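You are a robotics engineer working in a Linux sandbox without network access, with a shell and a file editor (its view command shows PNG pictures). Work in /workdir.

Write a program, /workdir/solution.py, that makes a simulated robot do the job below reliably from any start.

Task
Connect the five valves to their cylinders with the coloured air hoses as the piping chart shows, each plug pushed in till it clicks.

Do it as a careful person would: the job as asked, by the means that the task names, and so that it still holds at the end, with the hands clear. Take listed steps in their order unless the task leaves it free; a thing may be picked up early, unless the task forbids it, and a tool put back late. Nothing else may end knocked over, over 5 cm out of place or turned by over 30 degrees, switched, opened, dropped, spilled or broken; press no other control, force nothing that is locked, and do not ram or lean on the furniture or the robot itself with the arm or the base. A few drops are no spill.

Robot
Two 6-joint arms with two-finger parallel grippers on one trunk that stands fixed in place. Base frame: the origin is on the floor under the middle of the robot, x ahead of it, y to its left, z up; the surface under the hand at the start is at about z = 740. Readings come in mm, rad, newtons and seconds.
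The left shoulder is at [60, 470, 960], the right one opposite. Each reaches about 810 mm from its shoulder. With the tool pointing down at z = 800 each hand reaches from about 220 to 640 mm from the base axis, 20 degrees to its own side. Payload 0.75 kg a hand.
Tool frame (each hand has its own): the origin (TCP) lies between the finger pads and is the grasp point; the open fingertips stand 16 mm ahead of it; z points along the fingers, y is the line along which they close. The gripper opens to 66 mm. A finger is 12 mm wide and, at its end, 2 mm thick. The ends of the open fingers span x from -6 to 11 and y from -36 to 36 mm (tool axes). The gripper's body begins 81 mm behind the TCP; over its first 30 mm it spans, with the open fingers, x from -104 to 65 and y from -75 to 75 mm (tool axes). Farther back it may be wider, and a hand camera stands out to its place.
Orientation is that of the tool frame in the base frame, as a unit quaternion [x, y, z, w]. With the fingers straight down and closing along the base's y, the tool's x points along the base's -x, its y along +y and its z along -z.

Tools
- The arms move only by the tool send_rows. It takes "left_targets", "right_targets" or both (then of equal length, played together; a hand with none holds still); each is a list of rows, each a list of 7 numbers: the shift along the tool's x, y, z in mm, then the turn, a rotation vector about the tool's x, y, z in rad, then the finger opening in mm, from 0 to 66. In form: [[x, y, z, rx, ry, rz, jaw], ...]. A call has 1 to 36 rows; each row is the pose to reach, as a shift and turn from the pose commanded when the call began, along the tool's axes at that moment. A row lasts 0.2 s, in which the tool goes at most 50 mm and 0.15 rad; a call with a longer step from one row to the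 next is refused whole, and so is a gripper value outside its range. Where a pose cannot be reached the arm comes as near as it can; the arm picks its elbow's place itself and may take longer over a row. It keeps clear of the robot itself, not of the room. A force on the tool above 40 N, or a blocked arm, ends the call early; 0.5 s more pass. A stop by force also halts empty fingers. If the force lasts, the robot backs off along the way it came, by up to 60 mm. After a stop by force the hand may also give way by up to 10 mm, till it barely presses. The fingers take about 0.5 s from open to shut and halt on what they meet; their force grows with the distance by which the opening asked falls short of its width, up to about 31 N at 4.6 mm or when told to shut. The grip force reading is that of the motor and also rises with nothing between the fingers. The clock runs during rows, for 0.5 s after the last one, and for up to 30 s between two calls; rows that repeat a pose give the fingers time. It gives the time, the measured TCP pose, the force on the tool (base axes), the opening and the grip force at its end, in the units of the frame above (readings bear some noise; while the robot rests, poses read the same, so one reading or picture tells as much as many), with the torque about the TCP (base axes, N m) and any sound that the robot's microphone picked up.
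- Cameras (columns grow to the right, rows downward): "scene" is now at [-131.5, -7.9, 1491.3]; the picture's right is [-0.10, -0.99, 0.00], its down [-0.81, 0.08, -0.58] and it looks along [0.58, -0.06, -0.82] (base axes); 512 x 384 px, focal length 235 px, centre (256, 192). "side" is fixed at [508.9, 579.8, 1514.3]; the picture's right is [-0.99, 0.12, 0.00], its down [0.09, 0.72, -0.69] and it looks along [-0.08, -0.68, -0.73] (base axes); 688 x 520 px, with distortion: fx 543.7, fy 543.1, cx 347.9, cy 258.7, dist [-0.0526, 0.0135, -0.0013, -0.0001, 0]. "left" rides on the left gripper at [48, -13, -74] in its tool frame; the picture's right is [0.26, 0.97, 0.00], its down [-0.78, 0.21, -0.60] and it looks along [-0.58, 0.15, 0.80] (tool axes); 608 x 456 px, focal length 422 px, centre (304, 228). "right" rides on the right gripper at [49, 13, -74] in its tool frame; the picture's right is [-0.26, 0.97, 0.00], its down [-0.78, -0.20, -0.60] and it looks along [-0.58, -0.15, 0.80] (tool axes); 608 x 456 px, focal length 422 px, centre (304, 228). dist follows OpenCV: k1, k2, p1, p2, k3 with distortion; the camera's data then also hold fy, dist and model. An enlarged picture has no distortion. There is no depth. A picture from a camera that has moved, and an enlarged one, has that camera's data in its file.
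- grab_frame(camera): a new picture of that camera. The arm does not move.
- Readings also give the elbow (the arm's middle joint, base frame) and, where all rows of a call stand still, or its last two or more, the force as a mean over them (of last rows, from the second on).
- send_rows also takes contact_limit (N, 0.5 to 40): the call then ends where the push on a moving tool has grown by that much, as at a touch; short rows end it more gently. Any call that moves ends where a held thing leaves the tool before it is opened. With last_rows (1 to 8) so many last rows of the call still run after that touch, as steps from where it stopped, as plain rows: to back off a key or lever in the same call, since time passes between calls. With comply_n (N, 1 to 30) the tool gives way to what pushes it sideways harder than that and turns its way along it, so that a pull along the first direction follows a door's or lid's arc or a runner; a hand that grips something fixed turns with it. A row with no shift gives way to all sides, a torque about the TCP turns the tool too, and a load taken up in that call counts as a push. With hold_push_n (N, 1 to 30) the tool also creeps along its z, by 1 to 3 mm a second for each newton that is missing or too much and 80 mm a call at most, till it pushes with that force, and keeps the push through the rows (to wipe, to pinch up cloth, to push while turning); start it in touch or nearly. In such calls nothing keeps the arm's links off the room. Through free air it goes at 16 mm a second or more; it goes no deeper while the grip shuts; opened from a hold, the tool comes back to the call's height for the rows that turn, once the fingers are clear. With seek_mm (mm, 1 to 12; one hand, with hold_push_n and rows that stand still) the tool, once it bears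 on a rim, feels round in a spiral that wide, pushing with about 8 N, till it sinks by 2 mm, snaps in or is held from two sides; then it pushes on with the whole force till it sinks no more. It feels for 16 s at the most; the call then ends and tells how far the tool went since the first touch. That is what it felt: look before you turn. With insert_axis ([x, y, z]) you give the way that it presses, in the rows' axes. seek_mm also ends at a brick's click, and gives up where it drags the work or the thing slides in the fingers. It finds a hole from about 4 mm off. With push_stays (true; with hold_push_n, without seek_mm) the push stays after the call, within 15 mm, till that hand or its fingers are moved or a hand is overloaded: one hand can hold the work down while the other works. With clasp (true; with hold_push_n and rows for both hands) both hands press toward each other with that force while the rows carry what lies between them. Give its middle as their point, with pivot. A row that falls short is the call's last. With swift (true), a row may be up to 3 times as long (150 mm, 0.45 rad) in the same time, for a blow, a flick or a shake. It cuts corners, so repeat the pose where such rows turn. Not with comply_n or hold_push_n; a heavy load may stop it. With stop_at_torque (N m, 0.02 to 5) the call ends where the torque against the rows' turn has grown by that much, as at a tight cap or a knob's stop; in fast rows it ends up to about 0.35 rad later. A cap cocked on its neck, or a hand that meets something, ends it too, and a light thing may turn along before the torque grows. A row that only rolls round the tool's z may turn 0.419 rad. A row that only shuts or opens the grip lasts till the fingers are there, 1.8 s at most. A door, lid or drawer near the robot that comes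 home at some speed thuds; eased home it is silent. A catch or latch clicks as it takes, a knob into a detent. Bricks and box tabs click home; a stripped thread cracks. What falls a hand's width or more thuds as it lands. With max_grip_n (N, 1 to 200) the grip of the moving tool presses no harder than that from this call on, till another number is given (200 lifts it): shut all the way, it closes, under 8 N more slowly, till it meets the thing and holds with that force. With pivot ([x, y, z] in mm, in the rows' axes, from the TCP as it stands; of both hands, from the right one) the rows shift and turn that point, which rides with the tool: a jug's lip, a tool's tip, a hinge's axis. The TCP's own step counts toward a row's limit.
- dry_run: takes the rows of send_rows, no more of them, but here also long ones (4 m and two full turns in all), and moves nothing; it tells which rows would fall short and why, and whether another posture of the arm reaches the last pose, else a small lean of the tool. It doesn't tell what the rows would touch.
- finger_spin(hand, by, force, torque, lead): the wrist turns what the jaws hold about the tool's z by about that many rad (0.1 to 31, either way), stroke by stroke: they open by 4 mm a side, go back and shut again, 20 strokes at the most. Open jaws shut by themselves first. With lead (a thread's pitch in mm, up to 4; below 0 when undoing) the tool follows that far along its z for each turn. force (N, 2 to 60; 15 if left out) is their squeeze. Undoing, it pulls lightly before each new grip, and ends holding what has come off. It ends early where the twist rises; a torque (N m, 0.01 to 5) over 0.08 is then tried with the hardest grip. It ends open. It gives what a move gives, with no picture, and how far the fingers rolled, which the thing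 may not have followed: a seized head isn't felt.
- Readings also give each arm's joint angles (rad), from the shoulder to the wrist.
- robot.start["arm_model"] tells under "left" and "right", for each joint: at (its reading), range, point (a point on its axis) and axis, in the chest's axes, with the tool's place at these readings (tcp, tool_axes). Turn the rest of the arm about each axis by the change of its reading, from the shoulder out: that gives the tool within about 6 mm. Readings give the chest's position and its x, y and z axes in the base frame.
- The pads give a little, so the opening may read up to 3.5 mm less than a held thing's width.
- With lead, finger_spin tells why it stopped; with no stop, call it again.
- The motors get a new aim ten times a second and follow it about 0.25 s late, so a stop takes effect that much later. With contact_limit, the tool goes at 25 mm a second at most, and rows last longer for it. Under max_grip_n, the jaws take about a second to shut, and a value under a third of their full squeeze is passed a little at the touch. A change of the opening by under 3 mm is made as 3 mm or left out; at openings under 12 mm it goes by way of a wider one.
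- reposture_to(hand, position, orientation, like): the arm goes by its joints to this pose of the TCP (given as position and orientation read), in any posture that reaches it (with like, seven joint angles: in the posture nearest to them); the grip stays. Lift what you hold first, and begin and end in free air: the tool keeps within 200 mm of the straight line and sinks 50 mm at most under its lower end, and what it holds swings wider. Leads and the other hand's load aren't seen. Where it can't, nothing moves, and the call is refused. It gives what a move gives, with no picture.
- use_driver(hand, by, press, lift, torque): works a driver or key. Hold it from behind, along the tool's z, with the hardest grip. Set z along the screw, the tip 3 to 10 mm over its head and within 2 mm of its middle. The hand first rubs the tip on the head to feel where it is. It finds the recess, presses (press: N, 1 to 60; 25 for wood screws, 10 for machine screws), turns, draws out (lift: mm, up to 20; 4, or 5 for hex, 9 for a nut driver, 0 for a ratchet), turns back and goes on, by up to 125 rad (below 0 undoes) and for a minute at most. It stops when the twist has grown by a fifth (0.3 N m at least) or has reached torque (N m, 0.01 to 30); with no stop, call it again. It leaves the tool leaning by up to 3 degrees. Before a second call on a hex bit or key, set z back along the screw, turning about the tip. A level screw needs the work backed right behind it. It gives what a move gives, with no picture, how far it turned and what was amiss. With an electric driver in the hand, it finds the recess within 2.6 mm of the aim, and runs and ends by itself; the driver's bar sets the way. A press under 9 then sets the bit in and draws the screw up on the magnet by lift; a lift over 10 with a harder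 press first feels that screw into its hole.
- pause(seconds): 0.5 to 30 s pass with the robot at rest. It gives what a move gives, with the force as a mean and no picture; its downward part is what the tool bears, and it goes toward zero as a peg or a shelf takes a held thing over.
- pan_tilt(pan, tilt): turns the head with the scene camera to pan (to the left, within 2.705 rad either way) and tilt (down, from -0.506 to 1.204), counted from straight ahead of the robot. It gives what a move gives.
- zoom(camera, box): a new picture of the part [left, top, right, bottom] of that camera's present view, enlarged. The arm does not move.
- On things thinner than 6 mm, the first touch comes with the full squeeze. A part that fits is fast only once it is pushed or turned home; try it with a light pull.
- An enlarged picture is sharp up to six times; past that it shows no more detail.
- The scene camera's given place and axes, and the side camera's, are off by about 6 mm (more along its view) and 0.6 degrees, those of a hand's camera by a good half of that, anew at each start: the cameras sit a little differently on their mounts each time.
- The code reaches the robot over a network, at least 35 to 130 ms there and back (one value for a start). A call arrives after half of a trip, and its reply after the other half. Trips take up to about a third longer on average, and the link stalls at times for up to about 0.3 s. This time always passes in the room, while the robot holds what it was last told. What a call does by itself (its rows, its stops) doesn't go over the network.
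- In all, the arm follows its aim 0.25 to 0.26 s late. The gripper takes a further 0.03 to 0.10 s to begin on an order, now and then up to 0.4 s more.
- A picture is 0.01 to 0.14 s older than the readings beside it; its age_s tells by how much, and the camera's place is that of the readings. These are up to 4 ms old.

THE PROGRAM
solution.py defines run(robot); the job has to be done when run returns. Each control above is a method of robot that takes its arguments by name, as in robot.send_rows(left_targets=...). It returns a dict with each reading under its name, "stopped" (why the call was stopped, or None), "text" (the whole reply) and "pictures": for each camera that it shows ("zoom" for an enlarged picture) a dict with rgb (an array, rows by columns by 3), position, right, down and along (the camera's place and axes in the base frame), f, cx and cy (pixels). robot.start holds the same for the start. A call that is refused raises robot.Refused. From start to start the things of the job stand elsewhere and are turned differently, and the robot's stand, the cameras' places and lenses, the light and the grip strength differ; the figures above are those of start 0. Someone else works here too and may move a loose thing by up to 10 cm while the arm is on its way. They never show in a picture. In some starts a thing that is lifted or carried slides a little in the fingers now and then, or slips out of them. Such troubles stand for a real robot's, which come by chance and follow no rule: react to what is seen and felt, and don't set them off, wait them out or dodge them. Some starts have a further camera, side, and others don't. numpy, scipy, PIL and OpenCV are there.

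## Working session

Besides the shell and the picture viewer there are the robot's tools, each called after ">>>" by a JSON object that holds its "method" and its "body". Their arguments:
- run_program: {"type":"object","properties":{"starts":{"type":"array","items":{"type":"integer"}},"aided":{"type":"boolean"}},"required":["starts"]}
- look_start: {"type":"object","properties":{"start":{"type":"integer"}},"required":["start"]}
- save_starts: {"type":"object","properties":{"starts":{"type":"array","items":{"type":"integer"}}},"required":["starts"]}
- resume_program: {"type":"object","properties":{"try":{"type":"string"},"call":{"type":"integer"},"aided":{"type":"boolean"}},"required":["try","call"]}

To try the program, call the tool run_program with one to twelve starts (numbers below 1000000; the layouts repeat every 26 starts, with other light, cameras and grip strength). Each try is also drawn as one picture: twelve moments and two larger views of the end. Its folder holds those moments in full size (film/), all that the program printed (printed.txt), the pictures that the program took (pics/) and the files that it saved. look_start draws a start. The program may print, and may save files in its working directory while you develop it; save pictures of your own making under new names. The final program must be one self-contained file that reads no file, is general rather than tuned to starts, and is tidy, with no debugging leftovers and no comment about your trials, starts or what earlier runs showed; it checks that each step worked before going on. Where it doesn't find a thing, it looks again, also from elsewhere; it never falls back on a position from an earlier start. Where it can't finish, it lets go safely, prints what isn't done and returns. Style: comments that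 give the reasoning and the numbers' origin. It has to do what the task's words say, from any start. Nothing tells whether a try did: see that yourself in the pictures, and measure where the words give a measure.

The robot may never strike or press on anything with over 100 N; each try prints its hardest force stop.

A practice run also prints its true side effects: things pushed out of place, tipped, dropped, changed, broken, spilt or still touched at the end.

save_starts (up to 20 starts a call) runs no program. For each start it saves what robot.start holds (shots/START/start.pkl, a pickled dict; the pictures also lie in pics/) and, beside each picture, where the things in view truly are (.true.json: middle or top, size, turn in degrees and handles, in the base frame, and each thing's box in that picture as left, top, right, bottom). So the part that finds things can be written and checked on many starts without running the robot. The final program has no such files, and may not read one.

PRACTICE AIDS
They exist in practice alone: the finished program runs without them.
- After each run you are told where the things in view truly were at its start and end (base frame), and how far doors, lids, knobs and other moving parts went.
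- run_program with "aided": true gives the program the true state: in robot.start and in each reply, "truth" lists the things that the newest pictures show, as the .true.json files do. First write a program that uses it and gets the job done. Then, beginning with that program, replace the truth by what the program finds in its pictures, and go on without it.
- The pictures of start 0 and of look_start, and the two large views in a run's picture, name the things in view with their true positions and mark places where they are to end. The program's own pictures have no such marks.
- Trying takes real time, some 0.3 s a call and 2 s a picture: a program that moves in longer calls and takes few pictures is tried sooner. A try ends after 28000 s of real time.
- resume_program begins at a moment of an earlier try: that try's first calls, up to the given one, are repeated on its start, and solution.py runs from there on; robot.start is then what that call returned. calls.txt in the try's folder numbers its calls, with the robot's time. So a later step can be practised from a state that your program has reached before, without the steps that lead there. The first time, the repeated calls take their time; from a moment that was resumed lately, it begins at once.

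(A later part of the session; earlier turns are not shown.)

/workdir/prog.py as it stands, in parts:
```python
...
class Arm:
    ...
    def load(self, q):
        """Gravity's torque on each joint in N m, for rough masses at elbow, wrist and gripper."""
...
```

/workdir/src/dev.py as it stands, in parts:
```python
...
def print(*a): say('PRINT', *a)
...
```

```bash
cd /workdir && grep -E "TAKE|PLUG|LAY|PRINT|NONE|STOP|SEATED" runs/022_start5/dev.txt | cut -c1-150 | head -90; ls runs/022_start5/d*_survey.jpg | wc -l
```

```text
[31 47s] TAKE right yellow VALVE C [ -81.5 -293.3  -31.3] yaw -89 pitch 0.0 lean 40 roll 0   crowd 0.00
[41 63s] PLUG yellow VALVE C 0.0
[67 94s] SEATED
[71 98s] TAKE left yellow LANE 2 [-20.8 265.2 -31.3] yaw 67 pitch 0.0 lean 40 roll -24   crowd 0.00
[79 112s] STOPPED stopped in row 2 (left hand): the force on the tool passed its limit at 41 N (the readings are from after the stop); the commanded p
[79 112s] PRINT Setback with the yellow hose for LANE 2: stopped in row 2 (left hand): the force on the tool passed its limit at 41 N (the readings ar
[86 122s] TAKE left yellow LANE 2 [-20.8 265.2 -31.3] yaw 67 pitch 0.0 lean 40 roll -24   crowd 0.00
[96 138s] PLUG yellow LANE 2 0.0
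[135 177s] PRINT Setback with the yellow hose for LANE 2: the plug does not show in the fingers
[137 180s] LAY [-120.   106.9  -31.3] yaw -1 pitch 0.0
[145 192s] TAKE left yellow LANE 2 [-221.4  291.   -31.3] yaw 93 pitch 0.0 lean 20 roll 0   crowd 0.00
[153 206s] STOPPED stopped in row 2 (left hand): the force on the tool passed its limit at 47 N (the readings are from after the stop); the commanded 
[153 206s] PRINT Setback with the yellow hose for LANE 2: stopped in row 2 (left hand): the force on the tool passed its limit at 47 N (the readings a
[160 216s] TAKE left yellow LANE 2 [-218.5  159.   -31.3] yaw 108 pitch 0.0 lean 0 roll 0  BARE crowd 0.00
[168 228s] STOPPED stopped in row 2 (left hand): the force on the tool passed its limit at 40 N (the readings are from after the stop); the commanded 
[168 228s] PRINT Setback with the yellow hose for LANE 2: stopped in row 2 (left hand): the force on the tool passed its limit at 40 N (the readings a
[175 237s] TAKE left yellow LANE 2 [-220.   292.   -31.3] yaw 90 pitch 0.0 lean 40 roll 0   crowd 0.00
[184 257s] PRINT Setback with the yellow hose for LANE 2: the fingers shut to 19 mm
[191 267s] TAKE left yellow LANE 2 [-223.6  289.9  -31.3] yaw 99 pitch 0.0 lean 40 roll 0   crowd 0.00
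[200 287s] PRINT Setback with the yellow hose for LANE 2: the fingers shut to 20 mm
[207 296s] TAKE right red VALVE A [-121.7 -336.4  -31.3] yaw -91 pitch 0.0 lean 40 roll 0   crowd 0.00
[217 313s] PLUG red VALVE A 0.0
[261 361s] SEATED
[265 365s] TAKE left red LANE 1 [-31.8 356.9 -31.3] yaw 57 pitch 0.0 lean 40 roll 0   crowd 0.00
[274 380s] STOPPED stopped in row 1 (left hand): the force on the tool passed its limit at 40 N (the readings are from after the stop); the commanded 
[274 380s] PRINT Setback with the red hose for LANE 1: stopped in row 1 (left hand): the force on the tool passed its limit at 40 N (the readings are 
[281 388s] TAKE left red LANE 1 [-35.3 359.  -31.3] yaw 56 pitch 0.0 lean 40 roll 0   crowd 0.00
[291 403s] PLUG red LANE 1 0.0
[292 403s] PRINT Setback with the red hose for LANE 1: the plug does not show in the fingers
[294 406s] LAY [-120.   365.9  -31.3] yaw 56 pitch 0.0
[302 416s] TAKE left red LANE 1 [-118.3  376.3  -31.3] yaw 65 pitch 0.0 lean 40 roll 0   crowd 0.00
[311 430s] STOPPED stopped in row 1 (left hand): the force on the tool passed its limit at 40 N (the readings are from after the stop); the commanded 
[311 430s] PRINT Setback with the red hose for LANE 1: stopped in row 1 (left hand): the force on the tool passed its limit at 40 N (the readings are 
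[318 439s] TAKE left red LANE 1 [-137.7  340.4  -31.3] yaw 67 pitch 0.0 lean 0 roll 0  BARE crowd 0.00
[328 453s] LAY [-205.   260.4  -31.3] yaw 67 pitch 0.0
[336 464s] TAKE left red LANE 1 [-211.8  313.3  -31.3] yaw 82 pitch 0.0 lean 40 roll 0   crowd 0.00
[346 479s] PLUG red LANE 1 0.0
[347 479s] PRINT Setback with the red hose for LANE 1: the plug does not show in the fingers
[349 482s] LAY [-222.2  316.7  -31.3] yaw 78 pitch 0.0
[357 492s] TAKE left red LANE 1 [-222.5  322.3  -31.3] yaw 83 pitch 0.0 lean 40 roll 0   crowd 0.00
[367 510s] PLUG red LANE 1 0.0
[378 522s] PRINT Setback with the red hose for LANE 1: the plug does not show in the fingers
[380 525s] LAY [-120.   235.3  -31.3] yaw -0 pitch 0.0
[388 534s] TAKE right green LANE 4 [-147.9 -155.7  -31.3] yaw -85 pitch 0.0 lean 40 roll 0   crowd 0.00
[398 551s] PLUG green LANE 4 -8.0
[424 582s] SEATED
[428 586s] TAKE left yellow LANE 2 [-260.7  298.1  -31.3] yaw 107 pitch 0.0 lean 20 roll 0   crowd 0.00
[436 601s] STOPPED stopped in row 2 (left hand): the force on the tool passed its limit at 40 N (the readings are from after the stop); the commanded 
[436 601s] PRINT Setback with the yellow hose for LANE 2: stopped in row 2 (left hand): the force on the tool passed its limit at 40 N (the readings a
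[443 610s] TAKE right green VALVE E [-79.6 106.9 -31.3] yaw 65 pitch 0.0 lean 15 roll 0  BARE crowd 0.00
[445 616s]  spot NONE
[455 627s] LAY [-115.   -13.1  -31.3] yaw 65 pitch 0.0
[463 637s] TAKE right green VALVE E [-155.1   90.   -31.3] yaw 69 pitch 0.0 lean 40 roll 12   crowd 0.00
[473 653s] PLUG green VALVE E 0.0
[501 688s] SEATED
[505 693s] TAKE right blue VALVE B [-264.7  264.9  -31.3] yaw 101 pitch 0.0 lean 40 roll 0   crowd 0.00
[515 708s] PLUG blue VALVE B 0.0
[599 796s] SEATED
[603 801s] TAKE right blue LANE 3 [-188.4   40.3  -31.3] yaw -175 pitch 0.0 lean 0 roll 0  BARE crowd 0.00
[612 816s] PRINT Setback with the blue hose for LANE 3: the fingers shut to 1 mm
[619 826s] TAKE right blue LANE 3 [-201.9   41.3  -31.3] yaw 180 pitch 0.0 lean 0 roll 0  BARE crowd 0.00
[628 842s] PRINT Setback with the blue hose for LANE 3: the fingers shut to 1 mm
[635 852s] TAKE right blue LANE 3 [-201.8   41.4  -31.3] yaw 179 pitch 0.0 lean 0 roll 0  BARE crowd 0.00
[644 867s] PRINT Setback with the blue hose for LANE 3: the fingers shut to 1 mm
[651 878s] TAKE right blue LANE 3 [-201.8   41.4  -31.3] yaw 179 pitch 0.0 lean 0 roll 0  BARE crowd 0.00
[660 892s] PRINT Setback with the blue hose for LANE 3: the fingers shut to 1 mm
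[667 903s] TAKE left blue LANE 3 [-186.8   41.2  -31.3] yaw -177 pitch 0.0 lean 0 roll 0  BARE crowd 0.00
[676 918s] PRINT Setback with the blue hose for LANE 3: the fingers shut to 1 mm
[683 929s] TAKE right blue LANE 3 [-186.9   41.4  -31.3] yaw -176 pitch 0.0 lean 15 roll 0 back BARE crowd 0.00
[692 941s] PRINT Setback with the blue hose for LANE 3: the fingers shut to 1 mm
[699 949s] TAKE left blue LANE 3 [-186.8   41.2  -31.3] yaw -176 pitch 0.0 lean 0 roll 0  BARE crowd 0.00
[708 964s] PRINT Setback with the blue hose for LANE 3: the fingers shut to 1 mm
[715 975s] TAKE right black LIFT [-252.8 -311.   -31.3] yaw -96 pitch 0.0 lean 40 roll 0   crowd 0.00
[725 990s] PLUG black LIFT -8.0
[778 1049s] SEATED
[782 1054s] TAKE right black VALVE D [-258.6   29.2  -31.3] yaw 105 pitch 0.0 lean 40 roll 0   crowd 0.00
[792 1070s] PLUG black VALVE D 0.0
[819 1107s] SEATED
[823 1111s] TAKE right yellow LANE 2 [-268.8   45.5  -31.3] yaw 132 pitch 0.0 lean 15 roll 0  BARE crowd 1.00
[832 1124s] PRINT Setback with the yellow hose for LANE 2: the fingers shut to 12 mm
[839 1133s] TAKE right blue LANE 3 [-242.9   67.9  -31.3] yaw 172 pitch 0.0 lean 0 roll 0  BARE crowd 0.00
[849 1149s] LAY [-175.   -12.1  -31.3] yaw 97 pitch 0.0
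[854 1160s] STOPPED stopped in row 6 (right hand): the force on the tool passed its limit at 45 N (the readings are from after the stop); the commande
[855 1162s] STOPPED stopped in row 5 (right hand): the force on the tool passed its limit at 40 N (the readings are from after the stop); the commande
[856 1163s] STOPPED stopped (right hand): the force on the tool passed its limit at 40 N (the readings are from after the stop); the commanded pose is
[859 1163s] TAKE right red LANE 1 [-295.3    5.7  -31.3] yaw 143 pitch 0.0 lean 20 roll 0   crowd 0.00
[869 1177s] LAY [-205.   205.7  -31.3] yaw 68 pitch 0.0
[877 1191s] TAKE left red LANE 1 [-221.8  187.   -31.3] yaw 96 pitch 0.0 lean 20 roll 0   crowd 0.00
[887 1207s] LAY [-145.   267.   -31.3] yaw 96 pitch 0.0
[895 1218s] TAKE left red LANE 1 [-246.4  198.9  -31.3] yaw 103 pitch 0.0 lean 20 roll 0   crowd 0.00
62
```

```bash
cd /workdir && cat mont.py t12.py t13.py util.py ed.py
```

```text
import cv2, numpy as np, sys
def mont(imgs, cols, out, size=None, labels=None):
    ims=[]
    for i,im in enumerate(imgs):
        if isinstance(im,str): im=cv2.imread(im)
        if im is None: im=np.zeros((100,100,3),np.uint8)
        if size: im=cv2.resize(im,size,interpolation=cv2.INTER_AREA if im.shape[1]>size[0] else cv2.INTER_CUBIC)
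        im=im.copy()
        if labels: cv2.putText(im,str(labels[i]),(4,16),0,0.55,(0,255,255),2)
        ims.append(im)
    h=max(i.shape[0] for i in ims); w=max(i.shape[1] for i in ims)
    rows=(len(ims)+cols-1)//cols
    M=np.zeros((rows*h,cols*w,3),np.uint8)
    for i,im in enumerate(ims):
        r,c=divmod(i,cols); M[r*h:r*h+im.shape[0],c*w:c*w+im.shape[1]]=im
    cv2.imwrite(out,M)
if __name__=='__main__':
    mont(sys.argv[3:],int(sys.argv[2]),sys.argv[1],labels=[s.split('/')[-1][:-4] for s in sys.argv[3:]])
from t9 import *
def surveys(run):
    D=pickle.load(open(run+'/log.pkl','rb'))
    for l in D['log']:
        if l['kind']=='survey':
            n=l['n']
            try: views=[loadpic(run,n-k)[0] for k in range(l['count'])]
            except ValueError: continue
            yield n,views,l['camera'],D
def show(S):
    im=(255*(S.image[...,::-1]/255)**.75).astype('uint8')
    px=lambda p:(int((p[1]-S.YS[0])/2),int((p[0]-S.XS[0])/2))
    for c,l in S.lines.items():
        if len(l): cv2.polylines(im,[np.array([px(p) for p in l])],False,(255,255,255),1);[cv2.circle(im,px(p),4,(255,0,255),1) for p in l[[0,-1]]]
    for c,l in S.plugs.items():
        for F in l: cv2.arrowedLine(im,px(F[:3,3]),px(apply(F,[50,0,0])),(0,255,255),1)
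    return flip(im)
if __name__=='__main__':
    ims=[]
    for run in sys.argv[1:]:
        for n,views,cam,D in surveys(run):
            t=time.time();S=Survey(views,cam);ims.append(show(S))
            print(n,[len(l)*5 for l in S.lines.values()],np.array([int(S.shows_plug(p,c)) for p,c in enumerate(D['colours'])]),'%.1fs'%(time.time()-t))
    mont(ims,3,'v/a.png')
from t12 import *
import sys,prog
def mkjob(run,D):
    class R: start=pickle.load(open('shots/%d/start.pkl'%(int(run.split('start')[1])%26),'rb'));Refused=Exception
    j=Job(R);j.colours=D['colours']
    for h,d in zip(j.hands,D['hands']): h.rack,h.mount,h.errors=d['rack'],d['mount'],d['errors']
    return j
def desc(s):
    d=lambda T:'%s %.0f'%(np.round(T[:2,3]),heading(T)/DEG)
    return s and '%s %s %s cost %.0f %s lean %.0f roll %.0f %s %s %s'%(s.colour,PORTS[s.port],s.hand.side,s.cost,d(s.handle),s.grip.lean/DEG,s.grip.roll/DEG,'back'*s.grip.backward,'BARE'*bool(s.bare),'' if s.place is None else '-> '+d(s.place))
if __name__=='__main__':
    run=sys.argv[1];want=list(map(int,sys.argv[2:]))
    for n,views,cam,D in surveys(run):
        if want and n not in want: continue
        j=mkjob(run,D);j.survey=S=Survey(views,cam);j.seated={p for p,c in enumerate(D['colours']) if S.shows_plug(p,c)}
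        if 9 in j.seated and np.linalg.norm(S.lines['black'][[0,-1],:2]-(0,-295),axis=1).min()>30: j.seated.discard(9)
        t=time.time();s=j.next_step();print(n,desc(s),'%.1fs'%(time.time()-t))
        if s:
            t=time.time();e=[e for e in j.loose_ends(s.colour) if e[0]==s.port][0];print('      tug',desc(j.tugging(s.colour,s.port,e[2])),'%.1fs'%(time.time()-t))
import pickle,glob,cv2,numpy as np,time
from prog import *
from mont import mont
np.set_printoptions(precision=2,suppress=True,linewidth=200)
S15=[0,1,3,5,6,12,16,23]
def load15(n):
    L=pickle.load(open(f'runs/015_start{n}/log.pkl','rb'));return L[0]['start'],[l for l in L if l['kind']=='pic'],[l for l in L if l['kind']=='move']
def img(view,k=1,gamma=.75):
    im=(255*(np.clip(view.rgb[...,::-1],0,255)/255.)**gamma).astype('uint8');return cv2.resize(im,None,fx=k,fy=k,interpolation=cv2.INTER_CUBIC)
def draw(view,edges,T,k=1,im=None,mask=True,r=.7):
    im=img(view,k) if im is None else im
    if callable(edges): edges=edges(inverse(T)[:3,3])
    E,uv,n,sc=project_edges(view,edges,T)
    if len(E):
        d,f=find_edges(view,E,uv,n,2);good=f&(abs(d)<2.5*np.hypot(E[ACCURACY]*sc,.25))
        for p,g in zip(uv,good): cv2.circle(im,tuple(int(v*16) for v in p*k-.5),int(16*r),(255,255,0) if g else (0,0,255),-1,cv2.LINE_AA,4)
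    if mask: cv2.drawContours(im,[c*k for c in cv2.findContours(view.hidden,cv2.RETR_LIST,cv2.CHAIN_APPROX_NONE)[0]],-1,(255,0,255),1)
    return im
def flip(im): return np.ascontiguousarray(im[::-1,::-1])
def toolpose(p): return frame(p['R'],p['p'])
def fit_mount(items):
    """items: (view, tool pose, gap) -> camera-from-tool"""
    v,tool,gap=items[0];Tc=inverse(v.pose)@tool;E=finger_edges(gap)
    sh=np.median([best_shift(v,E,Tc,34)[0] for v,_,_ in items],0)
    f=Fit([i[0] for i in items],lambda e:E,lambda x:nudge(x)@Tc,spread([3,3,4],.35),[16,10,6,3,2],np.r_[sh*95/v.f,0,0,0,0])
    return f
COLS=('red','blue','yellow','green','black')
def true_plugs(T):
    out=[]
    for t in T or []:
        if not t['name'].endswith('hose plug'): continue
        c=t['name'].split()[0];hose=[u for u in T if u['name']==c+' air hose']
        if not hose: continue
        p=np.array(t['centre']);e=np.array(min(hose[0]['corners'],key=lambda x:np.linalg.norm(x-p)));d=unit(p-e);y=unit(np.cross(Z,d))
        out.append((c,frame(np.array([d,y,np.cross(d,y)]).T,p)))
    return out
def show_survey(S,k=1):
    im=(255*(S.image[...,::-1]/255)**.75).astype('uint8');im=cv2.resize(im,None,fx=k,fy=k)
    cv2.drawContours(im,[c*k for c in cv2.findContours(np.uint8(S.open),cv2.RETR_LIST,cv2.CHAIN_APPROX_NONE)[0]],-1,(255,0,255),1)
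    px=lambda p:(int((p[1]-S.YS[0])/2*k),int((p[0]-S.XS[0])/2*k))
    for c,l in S.plugs.items():
        for sc,F in l: cv2.arrowedLine(im,px(F[:3,3]),px(apply(F,[50,0,0])),(255,255,255) if sc>1.15 else (0,128,255),1)
    return flip(im)
def sub(path, old, new):
    path='src/'+path; s=open(path).read(); assert s.count(old)==1, (path, s.count(old), old[:70]); open(path,'w').write(s.replace(old,new))
def cut(path, start, end, new):
    path='src/'+path; s=open(path).read(); assert s.count(start)==1,(path,s.count(start),start); a=s.index(start); b=len(s) if end is None else s.index(end,a+1); open(path,'w').write(s[:a]+new+s[b:])
P1,P2,P3,P4,P5,P6,P7,DEV='p1_geometry.py p2_vision.py p3_models.py p4_scene.py p5_hand.py p6_plan.py p7_job.py dev.py'.split()
```

```bash
cd /workdir && awk '/^\[71 /,/^\[200 /' runs/022_start5/dev.txt | grep -v "     tip" | cut -c1-260 | head -70; ls runs/022_start5/ | head -80 | tr '\n' ' '
```

```text
[71 98s] TAKE left yellow LANE 2 [-20.8 265.2 -31.3] yaw 67 pitch 0.0 lean 40 roll -24   crowd 0.00
[73 105s]     search share 0.91 x [ 5.8  3.7 -2.9] [16.6 -0.5 -2. ]
[73 105s]  spot [-21.8 272.  -34.2] yaw 65 pitch 0.5 moved [-1.   6.8 -2.9]
[75 108s]     search share 0.95 x [ 0.4  0.2 -1.1] [16.8  0.   0.3]
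[75 108s]  spot [-21.8 272.5 -35.3] yaw 65 pitch 0.5 moved [ 0.   0.5 -1.1]
[79 112s] STOPPED stopped in row 2 (left hand): the force on the tool passed its limit at 41 N (the readings are from after the stop); the commanded pose is now the measured one
[79 112s] PRINT Setback with the yellow hose for LANE 2: stopped in row 2 (left hand): the force on the tool passed its limit at 41 N (the readings are from after the stop); the commanded pose is now the measured one
[86 122s] TAKE left yellow LANE 2 [-20.8 265.2 -31.3] yaw 67 pitch 0.0 lean 40 roll -24   crowd 0.00
[88 128s]     search share 0.93 x [ 6.1  3.8 -2.6] [-43.   -0.4  -1.8]
[88 128s]  spot [-21.9 272.2 -33.9] yaw 65 pitch 0.4 moved [-1.1  7.1 -2.6]
[90 130s]     search share 0.98 x [ 0.   0.3 -1.2] [16.7 -0.   0.1]
[90 130s]  spot [-22.1 272.4 -35.1] yaw 65 pitch 0.5 moved [-0.2  0.2 -1.2]
[96 138s]  took gap 13.3 held [ 5.7  0.  16.1] lean 39.2 skew 0.0
[96 138s] PLUG yellow LANE 2 0.0
[97 138s]     search share 0.43 x [-11.5   1.2   2.4] [-27.8   2.8  -0.4]
[97 138s]  felt held [12.8  1.2  6.7] lean 42.0 skew -0.4 share 0.43
[99 144s]   align tip [-63.7  -3.8   6.8] dir 0.4 0.2 held [12.9  1.3  6.7] lean 41.8 skew -0.3 share 0.43 rack True fix [ 2.8  4.1 -0.7] [ 1.  -0.  -0.4]
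[104 148s]   align tip [-18.2  -1.1  -0.7] dir 0.1 -0.1 held [12.9  1.3  6.7] lean 41.8 skew -0.3 share 0.45 rack True fix [ 2.8  5.5 -0.7] [ 0.9 -0.  -0.4]
[107 150s]   align tip [-11.7  -2.5  -1.4] dir 0.0 -0.2 held [12.9  1.3  6.7] lean 41.8 skew -0.2 share 0.45 rack True fix [ 3.1  5.5 -0.6] [ 0.9 -0.1 -0.4]
[110 153s]   touch [ -6.8 -11.5  -4.1]
[112 156s]   push False f 5.0 depth -6.5 lag0 -74
[117 161s]     search share 0.45 x [-5.2  0.7  1.2] [-25.5  -0.6   0.1]
[117 161s]   align tip [-61.6   2.2   3.6] dir 0.1 0.1 held [12.9  1.3  6.7] lean 41.5 skew -0.0 share 0.45 rack True fix [ 3.1  4.4 -0.7] [ 0.9 -0.1 -0.4]
[122 165s]   align tip [-18.5  -1.7   0.6] dir -0.1 0.3 held [13.   1.3  6.8] lean 41.3 skew 0.1 share 0.45 rack True fix [ 3.1  5.3 -0.8] [ 1.  -0.1 -0.3]
[125 167s]   align tip [-11.7  -3.2  -2.7] dir -0.2 -0.1 held [13.   1.3  6.8] lean 41.3 skew 0.1 share 0.41 rack True fix [ 3.1  5.6 -0.8] [ 0.9 -0.1 -0.3]
[128 170s]   touch [ -6.9 -11.2  -3.5]
[130 173s]   push False f 5.0 depth -6.8 lag0 -72
[135 177s]     search share 0.40 x [-2.4  0.4  1.8] [-26.    1.8  -0.3]
[135 177s] PRINT Setback with the yellow hose for LANE 2: the plug does not show in the fingers
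[137 180s] LAY [-120.   106.9  -31.3] yaw -1 pitch 0.0
[145 192s] TAKE left yellow LANE 2 [-221.4  291.   -31.3] yaw 93 pitch 0.0 lean 20 roll 0   crowd 0.00
[147 199s]     search share 0.80 x [ 1.4  7.5 -3.3] [-19.7  -0.    0.1]
[147 199s]  spot [-229.   292.   -34.6] yaw 93 pitch 0.0 moved [-7.6  1.  -3.3]
[149 202s]     search share 0.85 x [ 0.3 -0.1 -0. ] [-19.4  -0.3   0.5]
[149 202s]  spot [-228.9  292.3  -34.6] yaw 94 pitch 0.3 moved [ 0.1  0.3 -0. ]
[153 206s] STOPPED stopped in row 2 (left hand): the force on the tool passed its limit at 47 N (the readings are from after the stop); the commanded pose is now the measured one
[153 206s] PRINT Setback with the yellow hose for LANE 2: stopped in row 2 (left hand): the force on the tool passed its limit at 47 N (the readings are from after the stop); the commanded pose is now the measured one
[160 216s] TAKE left yellow LANE 2 [-218.5  159.   -31.3] yaw 108 pitch 0.0 lean 0 roll 0  BARE crowd 0.00
[162 222s]  spot [-223.4  157.3  -31.3] yaw 110 pitch -0.0 moved [-4.9 -1.6  0. ]
[164 224s]  spot [-222.9  157.5  -31.3] yaw 108 pitch -0.0 moved [0.5 0.2 0. ]
[168 228s] STOPPED stopped in row 2 (left hand): the force on the tool passed its limit at 40 N (the readings are from after the stop); the commanded pose is now the measured one
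[168 228s] PRINT Setback with the yellow hose for LANE 2: stopped in row 2 (left hand): the force on the tool passed its limit at 40 N (the readings are from after the stop); the commanded pose is now the measured one
[175 237s] TAKE left yellow LANE 2 [-220.   292.   -31.3] yaw 90 pitch 0.0 lean 40 roll 0   crowd 0.00
[177 244s]     search share 0.87 x [ 2.6  9.4 -3.8] [-18.7   0.6   4. ]
[177 244s]  spot [-229.4  294.6  -35.1] yaw 94 pitch -0.6 moved [-9.4  2.6 -3.8]
[179 246s]     search share 0.89 x [-0.9  0.6  0.6] [-18.6   0.4   0.3]
[179 246s]  spot [-229.9  293.6  -34.4] yaw 94 pitch -1.0 moved [-0.5 -1.   0.6]
[184 257s] PRINT Setback with the yellow hose for LANE 2: the fingers shut to 19 mm
[191 267s] TAKE left yellow LANE 2 [-223.6  289.9  -31.3] yaw 99 pitch 0.0 lean 40 roll 0   crowd 0.00
[193 274s]     search share 0.87 x [ 4.   8.5 -3.8] [-18.2   1.   -1.6]
[193 274s]  spot [-232.6  292.5  -35.1] yaw 98 pitch -1.0 moved [-9.   2.6 -3.8]
[195 276s]     search share 0.82 x [-0.1 -0.3  0.7] [-18.8   0.3   0.5]
[195 276s]  spot [-232.3  292.4  -34.4] yaw 98 pitch -1.3 moved [ 0.4 -0.1  0.7]
[200 287s] PRINT Setback with the yellow hose for LANE 2: the fingers shut to 20 mm
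calls.txt d0007_survey.jpg d0011_cal.jpg d0013_cal.jpg d0015_cal.jpg d0017_cal.jpg d0021_cal.jpg d0023_cal.jpg d0025_cal.jpg d0027_cal.jpg d0031_survey.jpg d0033_spot.jpg d0035_spot.jpg d0042_took.jpg d0044_align.jpg d0049_align.jpg d0052_align.jpg d0071_survey.jpg d0073_spot.jpg d0075_spot.jpg d0086_survey.jpg d0088_spot.jpg d0090_spot.jpg d0097_took.jpg d0099_align.jpg d0104_align.jpg d0107_align.jpg d0117_align.jpg d0122_align.jpg d0125_align.jpg d0145_survey.jpg d0147_spot.jpg d0149_spot.jpg d0160_survey.jpg d0162_spot.jpg d0164_spot.jpg d0175_survey.jpg d0177_spot.jpg d0179_spot.jpg d0191_survey.jpg d0193_spot.jpg d0195_spot.jpg d0207_survey.jpg d0209_spot.jpg d0211_spot.jpg d0218_took.jpg d0220_align.jpg d0225_align.jpg d0228_align.jpg d0238_align.jpg d0243_align.jpg d0246_align.jpg d0265_survey.jpg d0267_spot.jpg d0269_spot.jpg d0281_survey.jpg d0283_spot.jpg d0285_spot.jpg d0302_survey.jpg d0304_spot.jpg d0306_spot.jpg d0318_survey.jpg d0320_spot.jpg d0322_spot.jpg d0336_survey.jpg d0338_spot.jpg d0340_spot.jpg d0357_survey.jpg d0359_spot.jpg d0361_spot.jpg d0368_took.jpg d0370_align.jpg d0375_align.jpg d0388_survey.jpg d0390_spot.jpg d0392_spot.jpg d0399_took.jpg d0401_align.jpg d0406_align.jpg d0409_align.jpg 
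```

```bash
cd /workdir && sed -n 70,100p runs/022_start5/calls.txt | cut -c1-260
```

```text
70 97.9 s zoom
71 98.0 s zoom
72 105.3 s send_rows
73 105.3 s grab_frame
74 107.8 s send_rows
75 107.9 s grab_frame
76 109.5 s send_rows
77 110.4 s send_rows
78 111.4 s send_rows
79 112.4 s send_rows
80 113.8 s send_rows
81 115.0 s send_rows
82 116.3 s send_rows
83 121.5 s send_rows
84 121.6 s zoom
85 121.6 s zoom
86 121.7 s zoom
87 128.5 s send_rows
88 128.5 s grab_frame
89 130.5 s send_rows
90 130.5 s grab_frame
91 131.9 s send_rows
92 132.8 s send_rows
93 133.8 s send_rows
94 134.8 s send_rows
95 136.1 s send_rows
96 137.7 s send_rows
97 137.8 s grab_frame
98 143.5 s send_rows
99 143.6 s grab_frame
100 144.9 s send_rows
```

```bash
cd /workdir && R=runs/022_start5; python3 mont.py v/a.png 3 $R/d0071_survey.jpg $R/d0088_spot.jpg $R/d0090_spot.jpg $R/d0097_took.jpg $R/d0107_align.jpg $R/d0149_spot.jpg $R/d0179_spot.jpg $R/d0285_spot.jpg $R/d0368_took.jpg; grep -E "sight" $R/dev.txt | head -12; python3 -c "
import pickle,numpy as np
np.set_printoptions(precision=2,suppress=True,linewidth=200)
import glob
for r in sorted(glob.glob('runs/022_start*')):
    D=pickle.load(open(r+'/log.pkl','rb'))
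    for h in D['hands']:
        e=h['errors'];print(r[9:],h['side'],np.degrees(e[:6]),e[6:8]*100,e[8:11],e[14:17],np.degrees(e[17:]))
"
```

```text
[11 11s]  sight left True [-22.5 -18.5 -14.7] [-2.2  4.5 -4.7]
[13 13s]  sight left True [-3.5  4.9  4.5] [-0.1  1.  -0.7]
[15 17s]  sight left True [ 1.9 -4.9 -2.3] [ 0.  -1.  -0.8]
[17 21s]  sight left True [-0.2 -1.  -3.8] [ 0.6  0.  -0.8]
[21 26s]  sight right True [ 1.8  2.7 -4.3] [ 2.2  2.2 -1.8]
[23 29s]  sight right True [ 2.7 -2.8  0. ] [-0.2  0.  -0.3]
[25 34s]  sight right True [ 2.5 -1.4  0.9] [ 0.  -0.1 -0.3]
[27 42s]  sight right True [-0.1  0.5  0.3] [ 0.1 -0.1  0.1]
start0 left [-1.31  0.11 -0.09  4.12  0.77  0.67] [ 0.23 -0.21] [ 3.43 -5.78 -1.07] [-0.3  -0.13  0.01] [ 0.34  0.09 -0.01]
start0 right [-1.15 -0.24  0.15  5.39 -1.26 -0.17] [0.49 0.26] [ 5.75  3.13 -1.41] [-0.46  0.03  0.29] [-0.1   0.21 -0.  ]
start10 left [-1.05  0.03  0.11  3.01  2.58  2.45] [-0.63 -0.64] [-1.74 -6.3  -0.48] [-0.07 -0.23  0.21] [ 0.08  0.13 -0.04]
start10 right [-0.06 -0.07  0.16  1.38 -0.49  1.11] [0.52 0.29] [ 4.85 -1.12 -0.24] [0.11 0.33 0.44] [-0.19  0.25  0.02]
start11 left [ 0.29  0.07 -0.02  0.74 -0.81 -0.6 ] [ 0.7  -0.01] [ 5.01  1.64 -0.49] [-0.35 -0.38 -0.2 ] [0.4  0.17 0.01]
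start11 right [ 0.92  0.26  0.03 -3.3  -1.78 -5.18] [ 0.6  -0.06] [11.91  1.91 -0.46] [0.04 0.02 0.56] [-0.11 -0.01 -0.07]
start12 left [ 1.    0.19  0.2  -2.79 -1.92 -3.15] [0.09 1.33] [15.02  3.41 -3.42] [ 0.63 -0.98 -2.28] [ 0.53 -0.2   0.05]
start12 right [-0.54  0.04  0.04  1.71  3.75  0.15] [0.77 0.42] [-1.78  3.71 -0.94] [0.07 0.31 0.69] [-0.05  0.06  0.  ]
start2 left [ 0.49 -0.08  0.08  0.96 -0.89  2.15] [0.8  0.32] [-0.76  4.81 -0.12] [-0.14 -0.31 -0.19] [ 0.15  0.12 -0.04]
start2 right [-0.76  0.05  0.12  1.46 -1.89 -1.17] [ 0.51 -0.04] [11.71  7.83 -0.82] [-0.05  0.08  0.32] [-0.05  0.08 -0.02]
start3 left [ 0.15  0.08 -0.03  0.74 -0.61 -1.17] [ 0.28 -0.44] [ 6.8  -0.89 -0.15] [ 0.01 -0.28 -0.05] [0.3  0.37 0.02]
start3 right [-0.93 -0.17  0.21  3.5   0.34  1.29] [0.37 0.32] [ 4.94  5.07 -0.56] [-0.19  0.36  0.36] [-0.17  0.3   0.02]
start4 left [ 0.07  0.    0.07  1.92  0.31 -0.83] [-1.14 -0.37] [ 3.14 -2.43 -1.  ] [-0.31 -0.22  0.28] [0.08 0.25 0.02]
start4 right [-0.4   0.22  0.2   1.08 -0.66 -2.67] [-0.   -0.03] [ 9.88  2.22 -1.35] [0.05 0.02 0.73] [-0.08  0.09 -0.05]
start5 left [ 0.83  0.58 -0.07 -4.14  0.9   5.71] [-3.17  2.54] [11.04  7.71 -3.99] [ 0.59 -0.72 -1.01] [ 0.13 -0.59 -0.07]
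start5 right [ 1.19  0.1   0.08 -3.65 -0.05  0.33] [ 1.11 -0.38] [ 9.66 -0.51 -0.18] [0.26 0.17 0.33] [-0.1   0.16  0.01]
start6 left [ 0.77  0.12  0.05 -2.22  0.43 -0.98] [0.24 2.7 ] [ 1.17  5.11 -3.31] [ 0.49 -0.84 -2.18] [0.48 0.03 0.02]
start6 right [ 0.35  0.04  0.26 -1.24  0.21  3.7 ] [ 0.51 -0.02] [-1.48  1.03 -0.57] [0.02 0.12 0.07] [-0.18  0.28  0.06]
start7 left [ 0.07  0.26 -0.03 -1.25  0.96 -0.57] [ 0.31 -0.3 ] [-1.31 -5.55 -0.32] [0.01 0.01 0.2 ] [-0.03  0.32  0.01]
start7 right [ 0.1  -0.21  0.61  0.45 -0.6  -1.25] [0.64 0.14] [-3.81 -6.86 -1.5 ] [-0.22  0.43  0.57] [-0.26  0.25 -0.02]
start8 left [ 0.1   0.03  0.15  1.37 -1.8  -2.  ] [-0.54 -0.01] [ 4.39  1.45 -0.99] [-0.22 -0.14  0.02] [-0.    0.38  0.04]
start8 right [ 0.9   0.44 -0.11 -3.27  0.56  1.41] [ 0.31 -0.07] [ 1.85  1.27 -0.4 ] [-0.07  0.23  0.31] [-0.09  0.2   0.03]
start9 left [ 0.09  0.24 -0.02  1.31  0.76 -2.85] [-0.28 -0.1 ] [ 4.11 -1.74 -0.45] [ 0.04 -0.05  0.1 ] [0.29 0.08 0.05]
start9 right [-0.67 -0.01  0.2   2.04 -0.39 -1.12] [0.63 0.35] [11.97  3.08 -1.37] [0.09 0.23 0.15] [ 0.03  0.12 -0.02]
```

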